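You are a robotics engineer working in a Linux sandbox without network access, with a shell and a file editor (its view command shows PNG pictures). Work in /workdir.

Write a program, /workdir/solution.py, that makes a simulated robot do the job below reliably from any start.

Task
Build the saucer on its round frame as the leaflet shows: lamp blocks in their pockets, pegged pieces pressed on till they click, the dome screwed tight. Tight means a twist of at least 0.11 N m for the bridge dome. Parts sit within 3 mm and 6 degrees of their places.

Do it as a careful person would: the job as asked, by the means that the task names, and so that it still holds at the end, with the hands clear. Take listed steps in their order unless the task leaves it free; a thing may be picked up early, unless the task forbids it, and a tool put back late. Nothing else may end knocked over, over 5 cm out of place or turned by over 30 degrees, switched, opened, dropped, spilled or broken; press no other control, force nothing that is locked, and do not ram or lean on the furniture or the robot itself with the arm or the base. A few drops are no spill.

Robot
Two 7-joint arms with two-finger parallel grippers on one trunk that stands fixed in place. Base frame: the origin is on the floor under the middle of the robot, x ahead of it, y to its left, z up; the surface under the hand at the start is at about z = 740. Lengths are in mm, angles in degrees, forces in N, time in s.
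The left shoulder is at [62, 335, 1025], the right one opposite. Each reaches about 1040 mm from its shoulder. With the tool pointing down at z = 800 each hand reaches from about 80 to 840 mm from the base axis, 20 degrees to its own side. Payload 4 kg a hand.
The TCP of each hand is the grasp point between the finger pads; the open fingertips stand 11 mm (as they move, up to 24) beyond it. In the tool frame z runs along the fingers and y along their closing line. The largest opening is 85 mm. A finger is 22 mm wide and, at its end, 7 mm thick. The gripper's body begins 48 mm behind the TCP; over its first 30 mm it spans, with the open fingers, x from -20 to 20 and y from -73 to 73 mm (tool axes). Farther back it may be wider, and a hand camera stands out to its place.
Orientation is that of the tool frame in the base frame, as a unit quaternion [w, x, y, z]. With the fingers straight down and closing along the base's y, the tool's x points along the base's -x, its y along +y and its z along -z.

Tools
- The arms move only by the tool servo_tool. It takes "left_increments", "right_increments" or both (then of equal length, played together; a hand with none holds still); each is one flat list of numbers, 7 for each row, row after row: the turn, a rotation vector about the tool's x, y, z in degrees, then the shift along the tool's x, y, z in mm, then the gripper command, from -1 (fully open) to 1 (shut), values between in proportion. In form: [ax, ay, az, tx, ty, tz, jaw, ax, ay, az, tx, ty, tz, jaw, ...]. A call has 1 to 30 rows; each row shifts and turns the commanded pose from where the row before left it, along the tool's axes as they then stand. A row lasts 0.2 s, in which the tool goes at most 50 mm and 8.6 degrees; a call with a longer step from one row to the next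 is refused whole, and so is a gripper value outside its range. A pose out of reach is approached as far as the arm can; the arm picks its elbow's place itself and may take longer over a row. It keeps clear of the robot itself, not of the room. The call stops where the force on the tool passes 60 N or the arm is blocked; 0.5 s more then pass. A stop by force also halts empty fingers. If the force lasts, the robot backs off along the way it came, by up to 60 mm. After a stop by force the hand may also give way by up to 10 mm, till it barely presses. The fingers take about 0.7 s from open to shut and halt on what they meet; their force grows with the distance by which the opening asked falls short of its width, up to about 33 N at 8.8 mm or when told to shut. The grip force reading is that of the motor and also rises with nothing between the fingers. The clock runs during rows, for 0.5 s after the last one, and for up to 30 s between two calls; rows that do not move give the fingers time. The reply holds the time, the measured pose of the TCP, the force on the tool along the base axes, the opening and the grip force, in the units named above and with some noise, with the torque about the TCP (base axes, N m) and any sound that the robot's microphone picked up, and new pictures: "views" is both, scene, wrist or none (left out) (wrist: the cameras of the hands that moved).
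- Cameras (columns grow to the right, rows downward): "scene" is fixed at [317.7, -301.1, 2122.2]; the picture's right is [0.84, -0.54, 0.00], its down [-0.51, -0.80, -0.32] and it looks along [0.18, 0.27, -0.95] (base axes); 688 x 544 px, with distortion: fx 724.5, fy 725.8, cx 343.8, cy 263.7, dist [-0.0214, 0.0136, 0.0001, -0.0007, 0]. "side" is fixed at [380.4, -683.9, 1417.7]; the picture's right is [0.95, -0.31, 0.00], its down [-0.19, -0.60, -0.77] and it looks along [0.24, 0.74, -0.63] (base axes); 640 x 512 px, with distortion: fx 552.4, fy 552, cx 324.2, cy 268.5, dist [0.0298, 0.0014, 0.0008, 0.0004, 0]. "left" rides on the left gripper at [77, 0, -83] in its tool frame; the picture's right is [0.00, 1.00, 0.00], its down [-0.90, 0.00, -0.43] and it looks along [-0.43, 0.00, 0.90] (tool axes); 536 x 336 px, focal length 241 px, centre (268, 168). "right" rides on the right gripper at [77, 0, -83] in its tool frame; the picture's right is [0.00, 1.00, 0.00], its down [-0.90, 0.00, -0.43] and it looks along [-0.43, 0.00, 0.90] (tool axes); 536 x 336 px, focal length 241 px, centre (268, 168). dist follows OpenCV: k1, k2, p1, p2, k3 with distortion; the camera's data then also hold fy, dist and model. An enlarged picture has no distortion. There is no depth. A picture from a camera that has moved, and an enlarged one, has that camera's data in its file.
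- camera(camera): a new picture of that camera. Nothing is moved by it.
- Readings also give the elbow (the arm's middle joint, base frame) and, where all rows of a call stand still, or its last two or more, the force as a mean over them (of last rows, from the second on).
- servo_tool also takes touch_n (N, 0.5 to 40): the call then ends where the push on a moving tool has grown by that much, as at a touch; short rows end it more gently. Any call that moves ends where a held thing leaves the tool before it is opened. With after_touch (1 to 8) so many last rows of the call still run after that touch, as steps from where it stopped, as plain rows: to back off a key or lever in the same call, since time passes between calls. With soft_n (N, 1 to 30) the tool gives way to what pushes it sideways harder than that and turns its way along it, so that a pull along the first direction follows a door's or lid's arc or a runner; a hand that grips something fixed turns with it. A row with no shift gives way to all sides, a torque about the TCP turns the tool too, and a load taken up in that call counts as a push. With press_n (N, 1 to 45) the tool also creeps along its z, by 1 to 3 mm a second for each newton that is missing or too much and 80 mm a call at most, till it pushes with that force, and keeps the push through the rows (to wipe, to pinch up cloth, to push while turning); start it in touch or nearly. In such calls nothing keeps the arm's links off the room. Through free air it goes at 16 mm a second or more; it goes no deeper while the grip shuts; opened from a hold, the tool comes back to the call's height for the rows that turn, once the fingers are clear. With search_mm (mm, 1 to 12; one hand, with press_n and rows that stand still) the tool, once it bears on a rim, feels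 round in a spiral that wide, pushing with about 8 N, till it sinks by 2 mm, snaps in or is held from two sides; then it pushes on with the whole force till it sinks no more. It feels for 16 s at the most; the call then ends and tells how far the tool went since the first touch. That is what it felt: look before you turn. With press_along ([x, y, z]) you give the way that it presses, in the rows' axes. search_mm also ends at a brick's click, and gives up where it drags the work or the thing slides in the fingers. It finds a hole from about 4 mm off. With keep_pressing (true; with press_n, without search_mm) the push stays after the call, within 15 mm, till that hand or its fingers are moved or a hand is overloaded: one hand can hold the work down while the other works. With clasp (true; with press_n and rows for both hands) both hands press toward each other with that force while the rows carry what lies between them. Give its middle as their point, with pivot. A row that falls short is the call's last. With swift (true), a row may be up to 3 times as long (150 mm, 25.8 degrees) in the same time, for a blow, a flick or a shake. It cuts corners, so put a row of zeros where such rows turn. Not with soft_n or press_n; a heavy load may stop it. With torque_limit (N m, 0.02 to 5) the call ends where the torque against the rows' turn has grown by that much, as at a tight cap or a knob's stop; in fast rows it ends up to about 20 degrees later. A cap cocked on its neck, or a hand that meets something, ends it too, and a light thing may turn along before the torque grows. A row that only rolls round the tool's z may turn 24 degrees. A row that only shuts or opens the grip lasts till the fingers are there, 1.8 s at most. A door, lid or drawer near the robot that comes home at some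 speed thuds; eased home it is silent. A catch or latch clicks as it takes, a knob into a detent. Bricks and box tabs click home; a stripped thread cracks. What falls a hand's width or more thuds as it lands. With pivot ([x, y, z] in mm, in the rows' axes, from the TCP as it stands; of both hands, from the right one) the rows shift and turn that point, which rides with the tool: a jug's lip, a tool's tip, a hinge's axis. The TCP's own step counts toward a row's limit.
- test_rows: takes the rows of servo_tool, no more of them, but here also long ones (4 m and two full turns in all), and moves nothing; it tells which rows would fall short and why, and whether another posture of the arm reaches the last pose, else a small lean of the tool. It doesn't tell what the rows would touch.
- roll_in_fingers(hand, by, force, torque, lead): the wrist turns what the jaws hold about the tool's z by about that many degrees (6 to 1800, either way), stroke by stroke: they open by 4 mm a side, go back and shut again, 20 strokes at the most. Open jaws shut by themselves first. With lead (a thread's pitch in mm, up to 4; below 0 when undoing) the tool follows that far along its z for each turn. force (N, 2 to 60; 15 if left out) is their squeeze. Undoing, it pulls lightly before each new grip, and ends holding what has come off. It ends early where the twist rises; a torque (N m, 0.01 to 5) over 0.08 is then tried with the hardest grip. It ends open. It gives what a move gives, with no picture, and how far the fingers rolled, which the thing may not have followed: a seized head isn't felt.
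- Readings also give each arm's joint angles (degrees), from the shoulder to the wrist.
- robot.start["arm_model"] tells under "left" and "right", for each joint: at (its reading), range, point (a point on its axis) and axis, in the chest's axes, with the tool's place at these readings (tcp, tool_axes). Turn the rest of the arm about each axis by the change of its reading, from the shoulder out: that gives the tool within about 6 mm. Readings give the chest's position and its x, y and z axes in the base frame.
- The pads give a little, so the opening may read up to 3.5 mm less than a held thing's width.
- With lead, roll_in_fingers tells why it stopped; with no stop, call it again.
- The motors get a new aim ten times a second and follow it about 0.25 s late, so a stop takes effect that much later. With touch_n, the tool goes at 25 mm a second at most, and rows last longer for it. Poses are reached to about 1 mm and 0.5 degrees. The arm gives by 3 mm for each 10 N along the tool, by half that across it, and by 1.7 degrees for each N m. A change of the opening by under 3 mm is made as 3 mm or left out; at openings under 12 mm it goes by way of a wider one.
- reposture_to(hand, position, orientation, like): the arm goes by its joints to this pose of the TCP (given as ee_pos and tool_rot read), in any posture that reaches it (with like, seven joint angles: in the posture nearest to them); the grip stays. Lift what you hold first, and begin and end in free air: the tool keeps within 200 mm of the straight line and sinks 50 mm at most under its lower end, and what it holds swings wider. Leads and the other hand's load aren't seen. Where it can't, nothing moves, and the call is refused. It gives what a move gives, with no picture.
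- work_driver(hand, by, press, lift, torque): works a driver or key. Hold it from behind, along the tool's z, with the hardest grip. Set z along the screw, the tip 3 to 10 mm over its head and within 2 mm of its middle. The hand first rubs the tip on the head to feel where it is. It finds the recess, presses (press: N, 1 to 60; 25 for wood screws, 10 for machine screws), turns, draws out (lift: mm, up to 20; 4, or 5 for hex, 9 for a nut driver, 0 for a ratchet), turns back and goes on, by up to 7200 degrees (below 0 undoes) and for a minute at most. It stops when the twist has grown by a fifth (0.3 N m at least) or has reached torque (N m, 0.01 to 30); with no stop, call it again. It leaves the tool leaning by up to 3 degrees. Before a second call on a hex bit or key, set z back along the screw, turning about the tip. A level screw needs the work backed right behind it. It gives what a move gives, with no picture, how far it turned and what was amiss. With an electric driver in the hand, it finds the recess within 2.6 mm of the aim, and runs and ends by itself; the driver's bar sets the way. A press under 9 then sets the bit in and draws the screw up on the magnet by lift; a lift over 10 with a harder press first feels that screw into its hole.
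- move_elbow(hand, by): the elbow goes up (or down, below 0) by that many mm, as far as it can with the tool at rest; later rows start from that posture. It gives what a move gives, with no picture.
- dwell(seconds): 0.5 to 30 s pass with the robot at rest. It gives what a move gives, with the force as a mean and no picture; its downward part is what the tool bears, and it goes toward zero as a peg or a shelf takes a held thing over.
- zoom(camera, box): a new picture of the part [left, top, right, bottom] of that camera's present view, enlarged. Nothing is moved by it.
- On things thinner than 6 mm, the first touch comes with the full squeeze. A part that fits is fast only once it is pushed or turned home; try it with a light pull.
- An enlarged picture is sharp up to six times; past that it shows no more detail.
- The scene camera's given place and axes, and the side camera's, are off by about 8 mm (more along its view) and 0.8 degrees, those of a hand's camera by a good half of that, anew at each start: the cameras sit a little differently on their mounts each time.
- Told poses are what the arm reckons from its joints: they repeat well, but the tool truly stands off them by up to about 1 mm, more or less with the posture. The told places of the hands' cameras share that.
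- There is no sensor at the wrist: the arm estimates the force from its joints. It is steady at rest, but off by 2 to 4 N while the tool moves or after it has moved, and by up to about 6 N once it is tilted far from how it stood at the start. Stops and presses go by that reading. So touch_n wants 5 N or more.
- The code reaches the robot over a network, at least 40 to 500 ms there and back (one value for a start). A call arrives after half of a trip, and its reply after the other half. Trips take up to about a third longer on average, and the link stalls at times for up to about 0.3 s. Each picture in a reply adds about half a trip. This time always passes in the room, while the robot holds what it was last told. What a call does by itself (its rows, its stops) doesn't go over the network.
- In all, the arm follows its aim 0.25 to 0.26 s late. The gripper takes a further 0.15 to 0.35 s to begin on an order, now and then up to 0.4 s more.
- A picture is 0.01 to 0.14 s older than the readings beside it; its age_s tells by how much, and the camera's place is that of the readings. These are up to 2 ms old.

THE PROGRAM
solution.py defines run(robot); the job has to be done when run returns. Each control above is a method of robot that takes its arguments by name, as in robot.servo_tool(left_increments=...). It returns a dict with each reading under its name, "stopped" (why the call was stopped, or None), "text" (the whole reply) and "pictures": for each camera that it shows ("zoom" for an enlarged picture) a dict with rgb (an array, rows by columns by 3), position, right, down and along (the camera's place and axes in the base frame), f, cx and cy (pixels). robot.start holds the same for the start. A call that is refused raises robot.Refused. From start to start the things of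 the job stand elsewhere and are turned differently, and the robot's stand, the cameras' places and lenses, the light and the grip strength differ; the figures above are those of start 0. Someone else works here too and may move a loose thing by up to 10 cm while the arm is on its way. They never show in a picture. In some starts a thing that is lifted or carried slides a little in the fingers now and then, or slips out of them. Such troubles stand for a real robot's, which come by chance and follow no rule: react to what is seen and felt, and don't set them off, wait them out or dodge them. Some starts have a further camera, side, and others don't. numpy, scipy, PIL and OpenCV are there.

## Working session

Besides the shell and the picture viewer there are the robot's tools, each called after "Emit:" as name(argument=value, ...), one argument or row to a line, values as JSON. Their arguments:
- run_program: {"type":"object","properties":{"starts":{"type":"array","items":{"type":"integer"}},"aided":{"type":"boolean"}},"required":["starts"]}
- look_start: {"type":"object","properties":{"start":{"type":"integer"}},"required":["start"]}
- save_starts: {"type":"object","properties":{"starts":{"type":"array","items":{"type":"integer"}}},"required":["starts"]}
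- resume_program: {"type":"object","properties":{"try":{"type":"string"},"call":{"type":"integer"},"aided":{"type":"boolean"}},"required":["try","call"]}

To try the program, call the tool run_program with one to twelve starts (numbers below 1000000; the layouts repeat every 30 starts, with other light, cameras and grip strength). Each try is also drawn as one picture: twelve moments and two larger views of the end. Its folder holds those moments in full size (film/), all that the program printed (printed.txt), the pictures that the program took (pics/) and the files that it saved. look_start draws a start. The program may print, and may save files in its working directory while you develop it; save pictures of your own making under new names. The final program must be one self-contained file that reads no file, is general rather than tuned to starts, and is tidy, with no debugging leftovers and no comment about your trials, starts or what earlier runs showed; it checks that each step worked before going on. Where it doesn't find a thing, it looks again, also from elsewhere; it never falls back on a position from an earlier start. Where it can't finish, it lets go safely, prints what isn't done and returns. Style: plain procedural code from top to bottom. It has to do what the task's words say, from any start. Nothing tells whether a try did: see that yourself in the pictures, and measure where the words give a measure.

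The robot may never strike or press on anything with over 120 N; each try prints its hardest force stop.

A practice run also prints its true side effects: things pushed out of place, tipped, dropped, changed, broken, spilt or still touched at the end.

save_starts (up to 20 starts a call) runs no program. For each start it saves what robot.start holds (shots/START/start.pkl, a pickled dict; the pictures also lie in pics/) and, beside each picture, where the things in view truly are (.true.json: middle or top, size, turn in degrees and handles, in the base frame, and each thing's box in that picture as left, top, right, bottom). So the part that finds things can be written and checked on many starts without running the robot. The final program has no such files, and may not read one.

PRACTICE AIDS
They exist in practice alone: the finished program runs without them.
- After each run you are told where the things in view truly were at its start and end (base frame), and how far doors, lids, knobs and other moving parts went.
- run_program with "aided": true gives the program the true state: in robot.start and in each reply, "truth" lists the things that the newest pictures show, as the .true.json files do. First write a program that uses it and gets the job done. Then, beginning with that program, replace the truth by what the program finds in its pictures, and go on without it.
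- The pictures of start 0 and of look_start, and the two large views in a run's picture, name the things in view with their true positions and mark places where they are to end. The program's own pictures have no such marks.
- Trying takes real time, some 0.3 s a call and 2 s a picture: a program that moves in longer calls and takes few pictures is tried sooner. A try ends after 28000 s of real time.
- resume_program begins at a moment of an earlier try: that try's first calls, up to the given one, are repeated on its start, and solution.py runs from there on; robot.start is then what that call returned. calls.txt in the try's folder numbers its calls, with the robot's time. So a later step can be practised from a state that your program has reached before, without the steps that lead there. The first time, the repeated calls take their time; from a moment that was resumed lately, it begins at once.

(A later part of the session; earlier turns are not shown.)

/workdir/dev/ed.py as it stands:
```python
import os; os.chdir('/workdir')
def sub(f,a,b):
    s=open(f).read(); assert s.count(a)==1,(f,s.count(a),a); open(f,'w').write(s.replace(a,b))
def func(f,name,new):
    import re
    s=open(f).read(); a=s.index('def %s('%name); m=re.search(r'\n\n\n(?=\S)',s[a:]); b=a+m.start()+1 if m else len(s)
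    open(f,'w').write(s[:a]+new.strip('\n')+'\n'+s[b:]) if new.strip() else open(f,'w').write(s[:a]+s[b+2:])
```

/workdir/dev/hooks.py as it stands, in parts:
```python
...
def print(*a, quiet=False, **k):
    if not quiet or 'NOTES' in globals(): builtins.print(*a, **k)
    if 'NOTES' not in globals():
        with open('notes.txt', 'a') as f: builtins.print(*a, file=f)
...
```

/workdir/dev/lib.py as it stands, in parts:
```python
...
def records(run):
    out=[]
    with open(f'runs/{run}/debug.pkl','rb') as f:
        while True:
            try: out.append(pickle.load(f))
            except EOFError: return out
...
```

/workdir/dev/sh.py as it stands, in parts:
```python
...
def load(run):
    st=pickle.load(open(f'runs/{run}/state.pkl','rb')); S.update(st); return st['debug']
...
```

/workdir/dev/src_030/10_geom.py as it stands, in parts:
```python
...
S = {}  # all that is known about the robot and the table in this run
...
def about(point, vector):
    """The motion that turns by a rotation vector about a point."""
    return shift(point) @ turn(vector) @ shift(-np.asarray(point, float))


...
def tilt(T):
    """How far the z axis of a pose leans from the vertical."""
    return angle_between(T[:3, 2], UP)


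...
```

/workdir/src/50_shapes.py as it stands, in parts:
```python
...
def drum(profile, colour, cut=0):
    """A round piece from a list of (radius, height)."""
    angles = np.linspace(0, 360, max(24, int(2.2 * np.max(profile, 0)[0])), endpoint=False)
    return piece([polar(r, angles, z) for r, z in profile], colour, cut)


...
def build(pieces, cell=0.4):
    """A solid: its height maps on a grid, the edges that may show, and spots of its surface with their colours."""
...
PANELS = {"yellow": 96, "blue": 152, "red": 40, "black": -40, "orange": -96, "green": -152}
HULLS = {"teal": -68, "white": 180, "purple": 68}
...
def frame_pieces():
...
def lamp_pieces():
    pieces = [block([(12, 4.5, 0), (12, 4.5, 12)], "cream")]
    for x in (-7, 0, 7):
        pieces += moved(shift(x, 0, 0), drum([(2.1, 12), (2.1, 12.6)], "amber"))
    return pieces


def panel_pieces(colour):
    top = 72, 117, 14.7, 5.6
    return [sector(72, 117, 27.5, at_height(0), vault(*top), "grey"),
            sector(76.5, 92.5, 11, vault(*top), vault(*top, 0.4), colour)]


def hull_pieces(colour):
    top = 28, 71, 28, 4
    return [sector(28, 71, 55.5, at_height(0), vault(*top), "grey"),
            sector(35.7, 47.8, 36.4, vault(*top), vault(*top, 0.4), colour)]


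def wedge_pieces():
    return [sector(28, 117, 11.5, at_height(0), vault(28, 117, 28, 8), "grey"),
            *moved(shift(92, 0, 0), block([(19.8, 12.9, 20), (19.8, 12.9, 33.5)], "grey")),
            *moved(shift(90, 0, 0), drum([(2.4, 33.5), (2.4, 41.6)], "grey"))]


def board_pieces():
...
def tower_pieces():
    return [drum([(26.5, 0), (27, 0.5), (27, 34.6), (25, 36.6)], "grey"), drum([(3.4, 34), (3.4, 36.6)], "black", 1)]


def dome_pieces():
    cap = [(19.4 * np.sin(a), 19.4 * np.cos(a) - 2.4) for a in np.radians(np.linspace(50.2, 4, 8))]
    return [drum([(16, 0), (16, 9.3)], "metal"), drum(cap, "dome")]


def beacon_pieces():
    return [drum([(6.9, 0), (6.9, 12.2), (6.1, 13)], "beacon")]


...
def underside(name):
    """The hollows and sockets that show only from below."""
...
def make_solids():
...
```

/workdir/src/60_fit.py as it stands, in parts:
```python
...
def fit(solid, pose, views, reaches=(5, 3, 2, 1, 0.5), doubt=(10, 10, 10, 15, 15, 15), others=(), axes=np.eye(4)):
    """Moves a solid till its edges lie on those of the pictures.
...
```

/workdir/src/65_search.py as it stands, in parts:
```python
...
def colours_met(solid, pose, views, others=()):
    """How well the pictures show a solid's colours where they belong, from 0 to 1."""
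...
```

View /workdir/v/a.png

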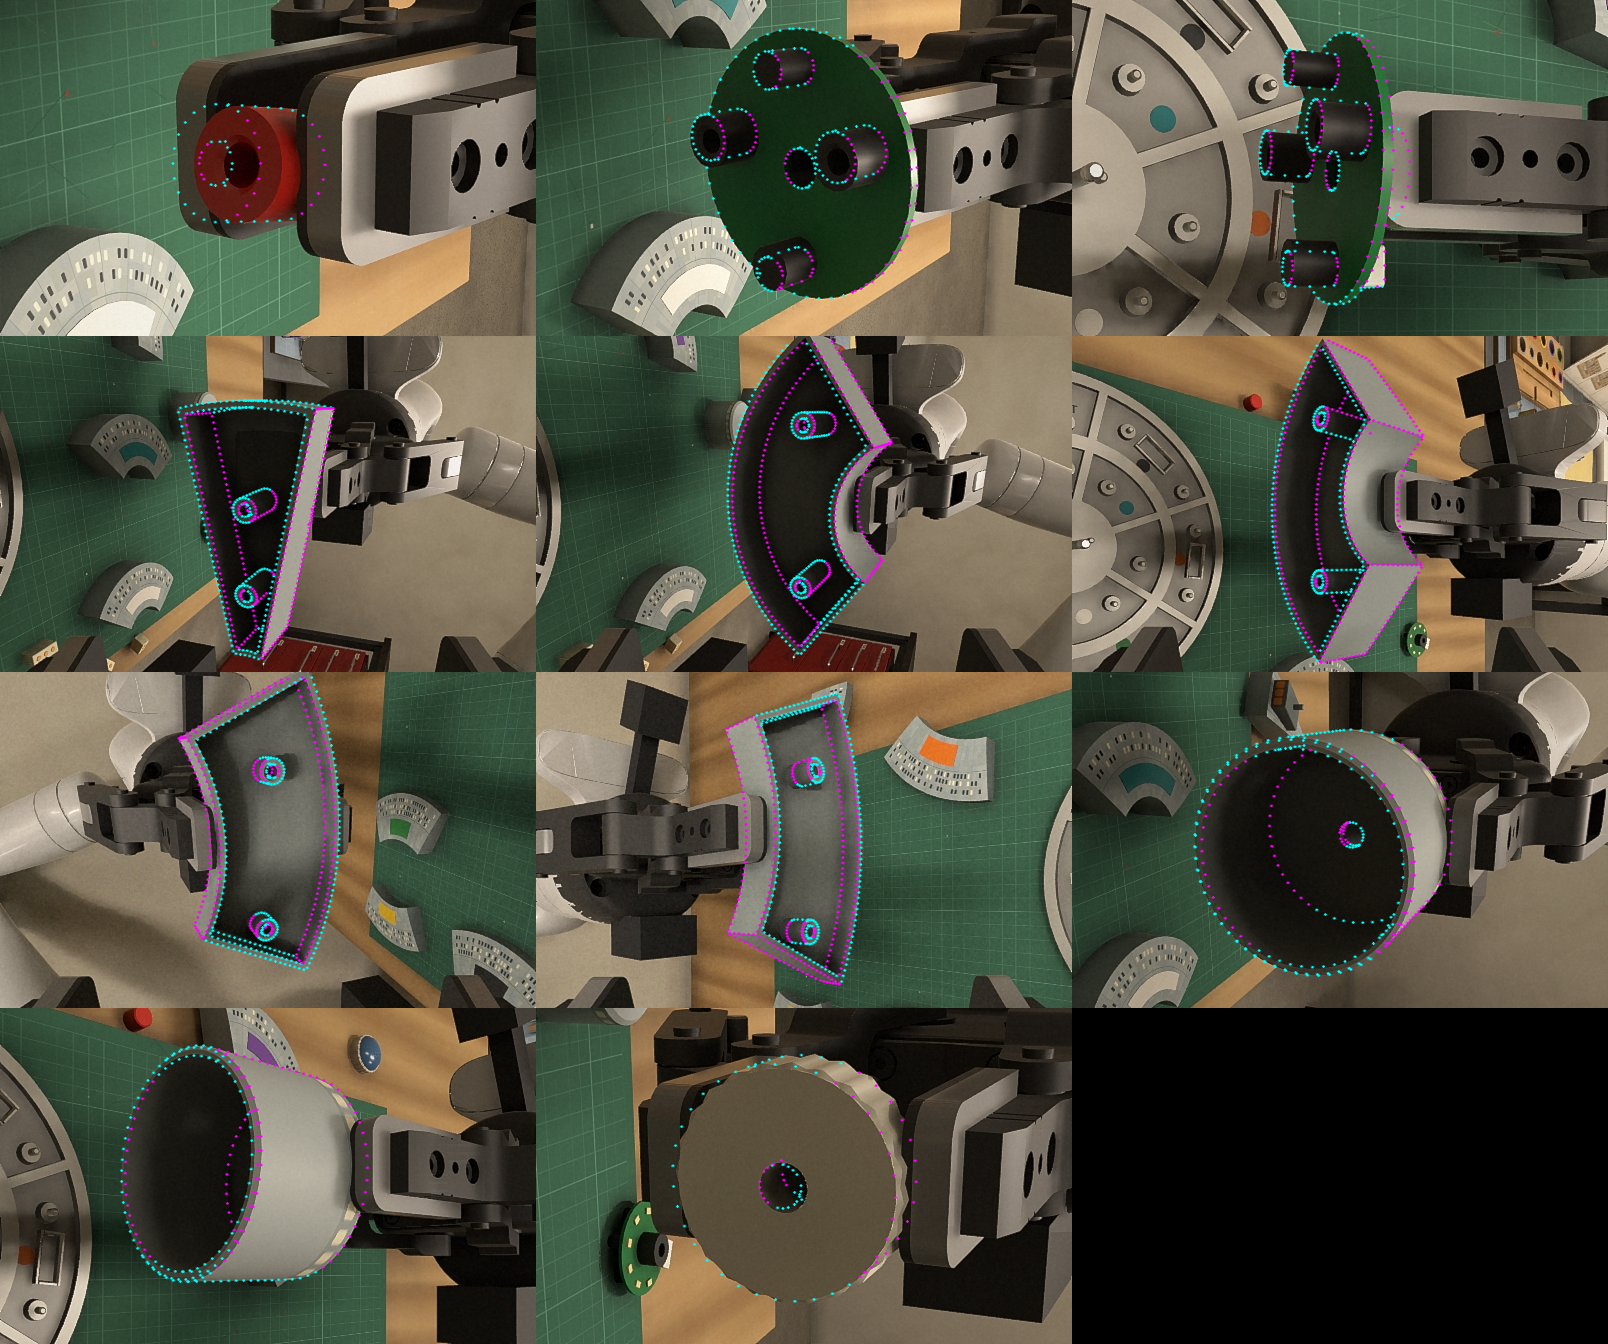

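```bash
cd /workdir && cat > /tmp/e.py <<'E'
exec(open('dev/ed.py').read())
f='src/50_shapes.py'
func(f,'make_solids','''def make_solids():
    pieces = {"frame": frame_pieces(), "lamp": lamp_pieces(), "board": board_pieces(), "wedge": wedge_pieces(),
              "tower": tower_pieces(), "dome": dome_pieces(), "beacon": beacon_pieces()}
    pieces.update({colour + " panel": panel_pieces(colour) for colour in PANELS})
    pieces.update({colour + " hull": hull_pieces(colour) for colour in HULLS})
    S["pieces"] = pieces
    S["solids"] = {name: build(pieces[name]) for name in pieces}
    for name in filter(underside, pieces):
        closed = S["solids"][name]
        S["solids"][name] = build(pieces[name] + underside(name))
        S["solids"][name].update(closed=closed, centre=closed["centre"], size=closed["size"])
''')
E
python3 /tmp/e.py; cat > dev/t56.py <<'E'
exec(open('dev/lib.py').read())
make_solids(); cases=[]
for run in ['031_start17']+[os.path.basename(r) for r in sorted(glob.glob('runs/030_*'))+sorted(glob.glob('runs/026_*'))]:
    st=pickle.load(open(f'runs/{run}/cp00.pkl','rb'))
    for r in records(run):
        if r[0]=='inspect' and r[1]=='beacon' and r[3][0][0]>.55 and len(r[2])==2: cases.append((run,st,r))
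pickle.dump(cases,open('dev/beacons.pkl','wb')); print(len(cases))
E
OMP_NUM_THREADS=1 python3 dev/t56.py; cat > dev/t57.py <<'E'
exec(open('dev/lib.py').read())
make_solids(); cases=pickle.load(open('dev/beacons.pkl','rb'))
cases=cases[:7]+cases[-14:]
for prof in ([(6.9,0),(6.9,12.2),(6.1,13)],[(7,0),(7,12.2),(6.2,13)],[(7,0),(7,13.2),(6.2,14)],[(7,0),(6.8,13.2),(6,14)],[(7,0),(7,13),(6,14)],[(7,0),(7,14)],[(7,0),(6.5,14)],[(6.8,0),(6.8,14)],[(7,0),(7,13)]):
    sol=build([drum(prof,'beacon')]); out=[]; cols=[]
    for run,st,r in cases:
        S.update({k:st[k] for k in('cast','frame','mat','table')}); S['mount']=r[-1]['mount']
        p0=r[3][0][1]; fl=about([0,0,6.5],[180,0,0])
        P=[p0,p0@fl]
        if abs(tilt(p0)-90)>30: P=[p for p in P if tilt(p)<90]
        p,m,_=max((fit(sol,p,r[2],(2,1,.5),(3,3,3,8,8,8)) for p in P),key=lambda e:e[1]); out.append(m); cols.append(colours_met(sol,p,r[2]))
    print(prof,np.round(np.mean(out),3),np.round(out,2))
print(np.round(cols,2),[round(tilt(c[2][3][0][1])) for c in cases])
E
OMP_NUM_THREADS=1 python3 dev/t57.py
```

```text
30
[(6.9, 0), (6.9, 12.2), (6.1, 13)] 0.706 [0.72 0.84 0.54 0.53 0.52 0.49 0.51 0.78 0.73 0.82 0.71 0.8  0.86 0.79 0.82 0.69 0.64 0.77 0.79 0.8  0.66]
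[(7, 0), (7, 12.2), (6.2, 13)] 0.677 [0.7  0.81 0.53 0.55 0.51 0.49 0.51 0.79 0.68 0.8  0.65 0.7  0.79 0.72 0.81 0.66 0.66 0.69 0.75 0.77 0.66]
[(7, 0), (7, 13.2), (6.2, 14)] 0.664 [0.69 0.8  0.47 0.48 0.49 0.48 0.5  0.79 0.67 0.8  0.63 0.7  0.78 0.71 0.81 0.66 0.65 0.68 0.74 0.77 0.66]
[(7, 0), (6.8, 13.2), (6, 14)] 0.668 [0.59 0.78 0.46 0.48 0.5  0.48 0.5  0.76 0.72 0.75 0.69 0.79 0.84 0.76 0.76 0.7  0.62 0.79 0.72 0.75 0.6 ]
[(7, 0), (7, 13), (6, 14)] 0.656 [0.66 0.79 0.46 0.47 0.46 0.47 0.48 0.73 0.69 0.78 0.64 0.74 0.8  0.74 0.76 0.65 0.59 0.7  0.75 0.75 0.66]
[(7, 0), (7, 14)] 0.638 [0.61 0.89 0.4  0.44 0.47 0.41 0.48 0.7  0.61 0.73 0.72 0.59 0.86 0.77 0.67 0.59 0.66 0.69 0.83 0.63 0.65]
[(7, 0), (6.5, 14)] 0.674 [0.7  0.79 0.39 0.45 0.45 0.41 0.48 0.83 0.73 0.75 0.7  0.76 0.81 0.76 0.82 0.68 0.73 0.75 0.73 0.78 0.68]
[(6.8, 0), (6.8, 14)] 0.685 [0.68 0.84 0.4  0.45 0.48 0.43 0.49 0.78 0.67 0.77 0.78 0.73 0.9  0.73 0.75 0.68 0.72 0.87 0.83 0.73 0.68]
[(7, 0), (7, 13)] 0.715 [0.71 0.89 0.54 0.56 0.53 0.55 0.53 0.77 0.72 0.87 0.72 0.77 0.87 0.77 0.84 0.6  0.65 0.76 0.84 0.85 0.67]
[0.78 0.82 0.75 0.82 0.74 0.75 0.78 0.53 0.79 0.59 0.86 0.8  0.78 0.79 0.61 0.74 0.81 0.75 0.92 0.7  0.77] [180, 179, 91, 90, 88, 89, 89, 1, 1, 1, 0, 1, 0, 1, 1, 3, 1, 1, 1, 0, 1]
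```

```bash
cd /workdir && ls && wc -l src/*.py && cat mk.sh && ls runs | tail -20
```

```text
dev
mk.sh
pics
runs
shots
solution.py
src
start0
v
   117 src/10_geom.py
   116 src/20_arm.py
   171 src/30_move.py
    56 src/40_cam.py
   287 src/50_shapes.py
    31 src/55_gripper.py
   157 src/60_fit.py
   325 src/65_search.py
   374 src/70_survey.py
   296 src/75_plan.py
   228 src/80_handle.py
   291 src/85_build.py
  2449 total
#!/bin/bash
cd /workdir
if [ "$1" = final ]; then cat src/*.py | grep -v '# dev$' > solution.py; else cat src/*.py dev/hooks.py $@ > solution.py; fi
python3 -c "import ast;ast.parse(open('solution.py').read())" && wc -l solution.py
027_start561
027_start592
027_start623
027_start655
028_start366
029_start464
030_start716
030_start747
030_start778
030_start809
030_start816
030_start842
030_start887
030_start911
031_start0
031_start17
031_start887
031_start911
032_start887
033_start887
```

```bash
cd /workdir && cat src/10_geom.py src/20_arm.py src/30_move.py
```

```text
"""Builds the saucer model on its frame, in the order of the leaflet.

Every part is found and measured with the hand cameras by fitting its edges.  Poses are 4 x 4
matrices in the base frame; lengths are in mm, angles in degrees.
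"""
import functools
import itertools

import cv2
import numpy as np
from scipy import ndimage
from scipy.spatial import cKDTree
from scipy.spatial.transform import Rotation

HANDS = ("left", "right")
UP = np.array([0.0, 0.0, 1.0])
S = {}  # all that is known about the robot and the table in this run


class Failed(Exception):
    """A step that did not work."""


def attempt(step, *arguments):
    """Takes a step and tells whether it worked.  If not, it prints why."""
    try:
        step(*arguments)
    except Failed as trouble:
        print(trouble)
        return False
    return True


# ---------------------------------------------------------------- poses

def unit(v):
    return np.asarray(v, float) / max(np.linalg.norm(v), 1e-9)


def turn(vector):
    """The pose that turns by a rotation vector."""
    T = np.eye(4)
    T[:3, :3] = cv2.Rodrigues(np.radians(np.asarray(vector, float)))[0]
    return T


def yaw(angle):
    return turn([0, 0, angle])


def shift(x, y=None, z=None):
    T = np.eye(4)
    T[:3, 3] = x if y is None else (x, y, z)
    return T


def inv(T):
    I = np.eye(4)
    I[:3, :3] = T[:3, :3].T
    I[:3, 3] = -T[:3, :3].T @ T[:3, 3]
    return I


def apply(T, points):
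    return np.asarray(points, float) @ T[:3, :3].T + T[:3, 3]


def placed(T, position):
    """The orientation of T at another position."""
    T = T.copy()
    T[:3, 3] = position
    return T


def about(point, vector):
    """The motion that turns by a rotation vector about a point."""
    return shift(point) @ turn(vector) @ shift(-np.asarray(point, float))


def rotvec(T):
    return Rotation.from_matrix(T[:3, :3]).as_rotvec(degrees=True)


def angle_between(a, b):
    return np.degrees(np.arctan2(np.linalg.norm(np.cross(a, b)), np.dot(a, b)))


def tilt(T):
    """How far the z axis of a pose leans from the vertical."""
    return angle_between(T[:3, 2], UP)


def heading(v):
    return np.degrees(np.arctan2(v[1], v[0]))


def wrap(angle, period=360):
    return (angle + period / 2) % period - period / 2


def polar(r, angle, z=0.0):
    r, angle, z = np.broadcast_arrays(r, np.radians(angle), z)
    return np.stack([r * np.cos(angle), r * np.sin(angle), z], -1).astype(float)


def blend(A, B, share):
    """The pose that lies a share of the way from A to B."""
    return placed(A @ turn(share * rotvec(inv(A) @ B)), A[:3, 3] + share * (B[:3, 3] - A[:3, 3]))


def distance(A, B):
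    """How far apart two poses are, in mm and in degrees."""
    return np.linalg.norm(A[:3, 3] - B[:3, 3]), np.linalg.norm(rotvec(inv(A) @ B))


DOWN = turn([0, 180, 0])  # fingers down, camera towards the robot


# ---------------------------------------------------------------- arm model

LEAN = 6  # how far the elbows are kept leaning outwards


def joints(hand):
    return np.array(S["reply"][hand + "_joint angles"], float)


def forward(hand, q):
    """The tool pose at joint angles q, with a point on each joint and its axis."""
    model = S["arms"][hand]
    T, points, axes = S["chest"], [], []
    for point, axis, angle in zip(model["point"], model["axis"], q - model["at"]):
        points.append(T[:3, :3] @ point + T[:3, 3])
        axes.append(T[:3, :3] @ axis)
        step = turn(axis * angle)
        step[:3, 3] = point - step[:3, :3] @ point
        T = T @ step
    return T @ model["tool"], np.array(points), np.array(axes)


def elbow_lean(hand, q):
    """How far the elbow leans outwards from the top of its circle."""
    points = forward(hand, q)[1]
    along = unit(points[5] - points[1])
    top = unit(UP - along * along[2])
    out = np.cross(top, along) * (1 if hand == "left" else -1)
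    return np.degrees(np.arctan2((points[3] - points[1]) @ out, (points[3] - points[1]) @ top))


def joint_step(hand, q, goal, lean=None):
    """One least-squares step of the joints towards a pose, and the miss before it."""
    T, points, axes = forward(hand, q)
    error = np.r_[(goal[:3, 3] - T[:3, 3]) / 1000, np.radians(rotvec(goal @ inv(T)))]
    J = np.r_[np.cross(axes, (T[:3, 3] - points) / 1000).T, axes.T]
    step = np.degrees(J.T @ np.linalg.solve(J @ J.T + 1e-5 * np.eye(6), error))
    if lean is not None:
        free = np.linalg.svd(J)[2][-1]
        now = elbow_lean(hand, q)
        rate = elbow_lean(hand, q + free) - now
        step = step + free * np.clip((lean - now) * rate / (rate ** 2 + 0.02), -15, 15)
    return q + step * min(1, 25 / max(np.abs(step).max(), 1e-9)), np.linalg.norm(error)


def joint_room(hand, q):
    """The smallest distance of a joint from the end of its range."""
    low, high = S["arms"][hand]["range"].T
    return min((q - low).min(), (high - q).min(), q[3] - 8)


def within_reach(hand, T, spare=0):
    arm = S["arms"][hand]
    span = np.linalg.norm(T[..., :3, 3] - arm["hand_length"] * T[..., :3, 2] - arm["shoulder"], axis=-1)
    return (265 < span) & (span < arm["length"] - 5 - spare)


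def posture(hand, T):
    """Joint angles with the elbow up that put the tool at T, or None."""
    if not within_reach(hand, T):
        return None
    arm = S["arms"][hand]
    wrist = T[:3, 3] - arm["hand_length"] * T[:3, 2]
    q = np.array([0.0, 35, 0, 75, 0, 65, 0])
    side = forward(hand, q)[2][0, 2]
    q[0] = side * heading(wrist - arm["shoulder"])
    now, _, axes = forward(hand, q)
    q[6] = rotvec(T @ inv(now)) @ axes[6]
    for _ in range(25):
        before = q
        q, miss = joint_step(hand, q, T, LEAN)
        if miss < 1e-3 and np.abs(q - before).max() < 0.5:
            q[6] = wrap(q[6])
            return q
    return None


def follow(hand, q, poses, lean=LEAN):
    """The joint angles after the tool has gone through the poses, and the least room on the way.

    Without a lean, the elbow wanders as it does when the arm is left to itself.
    """
    room, start = joint_room(hand, q), forward(hand, q)[0]
    for goal in poses:
        mm, degrees = distance(start, goal)
        count = int(max(mm / 60, degrees / 20)) + 1
        for share in np.arange(1, count + 1) / count:
            T = blend(start, goal, share)
            if not within_reach(hand, T):
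                return q, -90.0
            for _ in range(4):
                q, miss = joint_step(hand, q, T, lean)
                if miss < 0.01:
                    break
            room = min(room, joint_room(hand, q))
        start = goal
    return q, room


def read_arms(start):
    S["chest"] = shift(start["chest position"])
    S["chest"][:3, :3] = np.array(start["chest axes"]).T
    S["arms"] = {}
    for hand in HANDS:
        told = start["arm_model"][hand]
        arm = {key: np.array(told[key], float) for key in ("at", "range", "point")}
        arm["axis"] = np.array([unit(axis) for axis in told["axis"]])
        arm["tool"] = shift(told["tcp"])
        arm["tool"][:3, :3] = Rotation.from_matrix(np.array(told["tool_axes"]).T).as_matrix()
        shoulder, elbow, wrist = arm["point"][[1, 3, 5]]
        arm["shoulder"] = apply(S["chest"], shoulder)
        arm["length"] = np.linalg.norm(elbow - shoulder) + np.linalg.norm(wrist - elbow)
        arm["hand_length"] = np.linalg.norm(told["tcp"] - wrist)
        S["arms"][hand] = arm


# ---------------------------------------------------------------- moving

def tool(hand):
    """The measured pose of a hand's TCP."""
    w, x, y, z = S["reply"][hand + "_tool_rot"]
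    T = shift(S["reply"][hand + "_ee_pos"])
    T[:3, :3] = Rotation.from_quat([x, y, z, w]).as_matrix()
    return T


def gap(hand):
    return S["reply"][hand + "_finger_gap"]


def force(hand):
    return np.array(S["reply"][hand + "_ft_force"], float)


def call(name, **arguments):
    """Runs a control of the robot and keeps its readings."""
    try:
        reply = getattr(S["robot"], name)(**arguments)
    except S["robot"].Refused as refusal:
        raise Failed(f"{name} was refused: {refusal}")
    S["reply"] = {**S["reply"], **reply}
    sounds = [line for line in reply["text"].splitlines() if line.startswith("heard")]
    S["heard"] += sounds
    S["popped"] |= any("pop" in sound for sound in sounds)
    log(name, arguments, reply)  # dev
    return reply


def send(hand, rows, **options):
    """Plays rows of (turn, shift) with the present opening.  Returns the last reply."""
    jaw = float(np.clip(1 - S["opening"][hand] / 42.5, -1, 1))
    for first in range(0, len(rows), 30):
        flat = [float(v) for row in rows[first:first + 30] for v in (*row, jaw)]
        reply = call("servo_tool", **{hand + "_increments": flat}, views="none", **options)
        if reply["stopped"]:
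            break
    return reply


def still(count):
    return [np.zeros(6)] * count


def move(hand, poses, step=45.0, rest=0, opening=None, **options):
    """Takes the tool straight through the poses.  Tells whether it got to the last one."""
    if opening is not None:
        S["opening"][hand] = opening
    rows, start = [], S["aim"][hand]
    for goal in poses:
        mm, degrees = distance(start, goal)
        if mm < 0.01 and degrees < 0.01:
            continue
        count = int(max(mm / step, degrees / min(8.0, step / 3))) + 1
        stops = [blend(start, goal, i / count) for i in range(count + 1)]
        rows += [np.r_[rotvec(D), D[:3, 3]] for D in (inv(a) @ b for a, b in zip(stops, stops[1:]))]
        start = goal
    reply = send(hand, rows + still(rest) or still(1), **options)
    mm, degrees = distance(tool(hand), start)
    arrived = not reply["stopped"] and mm < 4 and degrees < 2
    S["aim"][hand] = start if arrived else tool(hand)
    return arrived


def routes(start, goal):
    """The two ways round from one tool pose to another, each as a list of poses."""
    lean_a, lean_b = (turn(unit(np.cross(-UP, T[:3, 2])) * angle_between(-UP, T[:3, 2])) for T in (start, goal))
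    from_yaw, to_yaw = (heading((inv(L) @ T)[:3, 0]) for L, T in ((lean_a, start), (lean_b, goal)))
    short = wrap(to_yaw - from_yaw)
    for angle in (short, short - np.copysign(360, short)):
        count = int(abs(angle) / 60) + 1
        yield [placed(blend(lean_a, lean_b, s) @ yaw(s * angle) @ inv(lean_a) @ start,
                      start[:3, 3] + s * (goal[:3, 3] - start[:3, 3]))
               for s in np.arange(1, count + 1) / count]


def best_route(hand, q, start, goal):
    """The route that keeps the joints in their ranges: its poses, the last joint angles, the room."""
    best = None
    for poses in routes(start, goal):
        end, room = follow(hand, q, poses)
        if best is None or room > best[2] + 1:
            best = poses, end, room
        if room > 12:
            break
    return best


def raise_elbow(hand):
    """Brings the elbow back towards the top of its circle where it has wandered off."""
    points, lean = forward(hand, joints(hand))[1], elbow_lean(hand, joints(hand))
    along = unit(points[5] - points[1])
    radius = np.linalg.norm(np.cross(points[3] - points[1], along)) * np.hypot(*along[:2])
    rise = radius * (np.cos(np.radians(LEAN)) - np.cos(np.radians(lean)))
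    if abs(lean) > 18 and rise > 4:
        call("move_elbow", hand=hand, by=float(rise))


def swing(hand, poses, rest=0, **options):
    """Takes the tool through many poses, in stretches between which the elbow is brought back up."""
    while poses:
        raise_elbow(hand)
        q, count = joints(hand), 0
        while count < len(poses) and (count < 4 or count > len(poses) - 3 or abs(elbow_lean(hand, q)) < 26):
            q = follow(hand, q, poses[count:count + 1], None)[0]
            count += 1
        stretch, poses = poses[:count], poses[count:]
        if not move(hand, stretch, rest=0 if poses else rest, **options) and S["reply"]["stopped"]:
            raise Failed("the arm was stopped on its way")


def relief(known, cell, spread):
    """A function that tells how high some known points stand under other points, within a spread of cells."""
    heights = np.full((2000 // cell, 2000 // cell), S["table"])

    def cells(points):
        return tuple(np.clip((points[..., i] + 1000 * i) / cell, 0, len(heights) - 1).astype(int) for i in (0, 1))

    np.maximum.at(heights, cells(known), known[:, 2])
    heights = ndimage.maximum_filter(heights, spread)
    return lambda points: heights[cells(points)]


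def over_things(poses, points):
    """A path in short steps, each raised till some points that ride with the tool pass over all that is known."""
    path = poses[:1]
    for start, goal in zip(poses, poses[1:]):
        mm, degrees = distance(start, goal)
        count = int(max(mm / 22, degrees / 7.5)) + 1
        path += [blend(start, goal, (i + 1) / count) for i in range(count)]
    under = relief(obstacles(), 5, 7)
    heights = [T[2, 3] + max((under(apply(T, points)) + 12 - apply(T, points)[:, 2]).max(), 0) for T in path]
    return [placed(T, [*T[:2, 3], z]) for T, z in zip(path, ndimage.maximum_filter1d(heights, 3))]


def travel(hand, goal, height=0.0, load=(), **options):
    """Goes to a pose through free air, no lower than a height.  The load is points of a thing in the hand."""
    start = S["aim"][hand]
    lifted = [placed(T, [*T[:2, 3], max(T[2, 3], height)]) for T in (start, goal)]
    q = follow(hand, joints(hand), lifted[:1])[0]
    poses, _, room = best_route(hand, q, *lifted)
    if room < 2 and posture(hand, lifted[1]) is not None and reposture(hand, goal):
        poses, lifted[0] = lifted[1:], S["aim"][hand]
    opening = max(gap(hand), options.get("opening", 0))
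    poses = over_things(lifted[:1] + poses, np.concatenate([hand_points(opening), np.reshape(load, (-1, 3))]))
    swing(hand, poses + [goal], **options)


def reposture(hand, goal):
    """Swings the arm by its joints to its usual posture, well above a pose."""
    here = S["aim"][hand]
    move(hand, [placed(here, [*here[:2, 3], max(here[2, 3], S["table"] + 200)])])
    above = placed(goal, [*goal[:2, 3], max(goal[2, 3], S["table"] + 200)])
    for _ in range(8):
        q = posture(hand, above)
        if q is not None:
            x, y, z, w = Rotation.from_matrix(above[:3, :3]).as_quat()
            try:
                call("reposture_to", hand=hand, position=above[:3, 3].tolist(),
                     orientation=[float(w), float(x), float(y), float(z)], like=np.clip(q, -174, 174).tolist())
            except Failed:
                return False
            S["aim"][hand] = tool(hand)
            return True
        above = shift(-15 * unit(above[:3, 3] - S["arms"][hand]["shoulder"])) @ above
    return False
```

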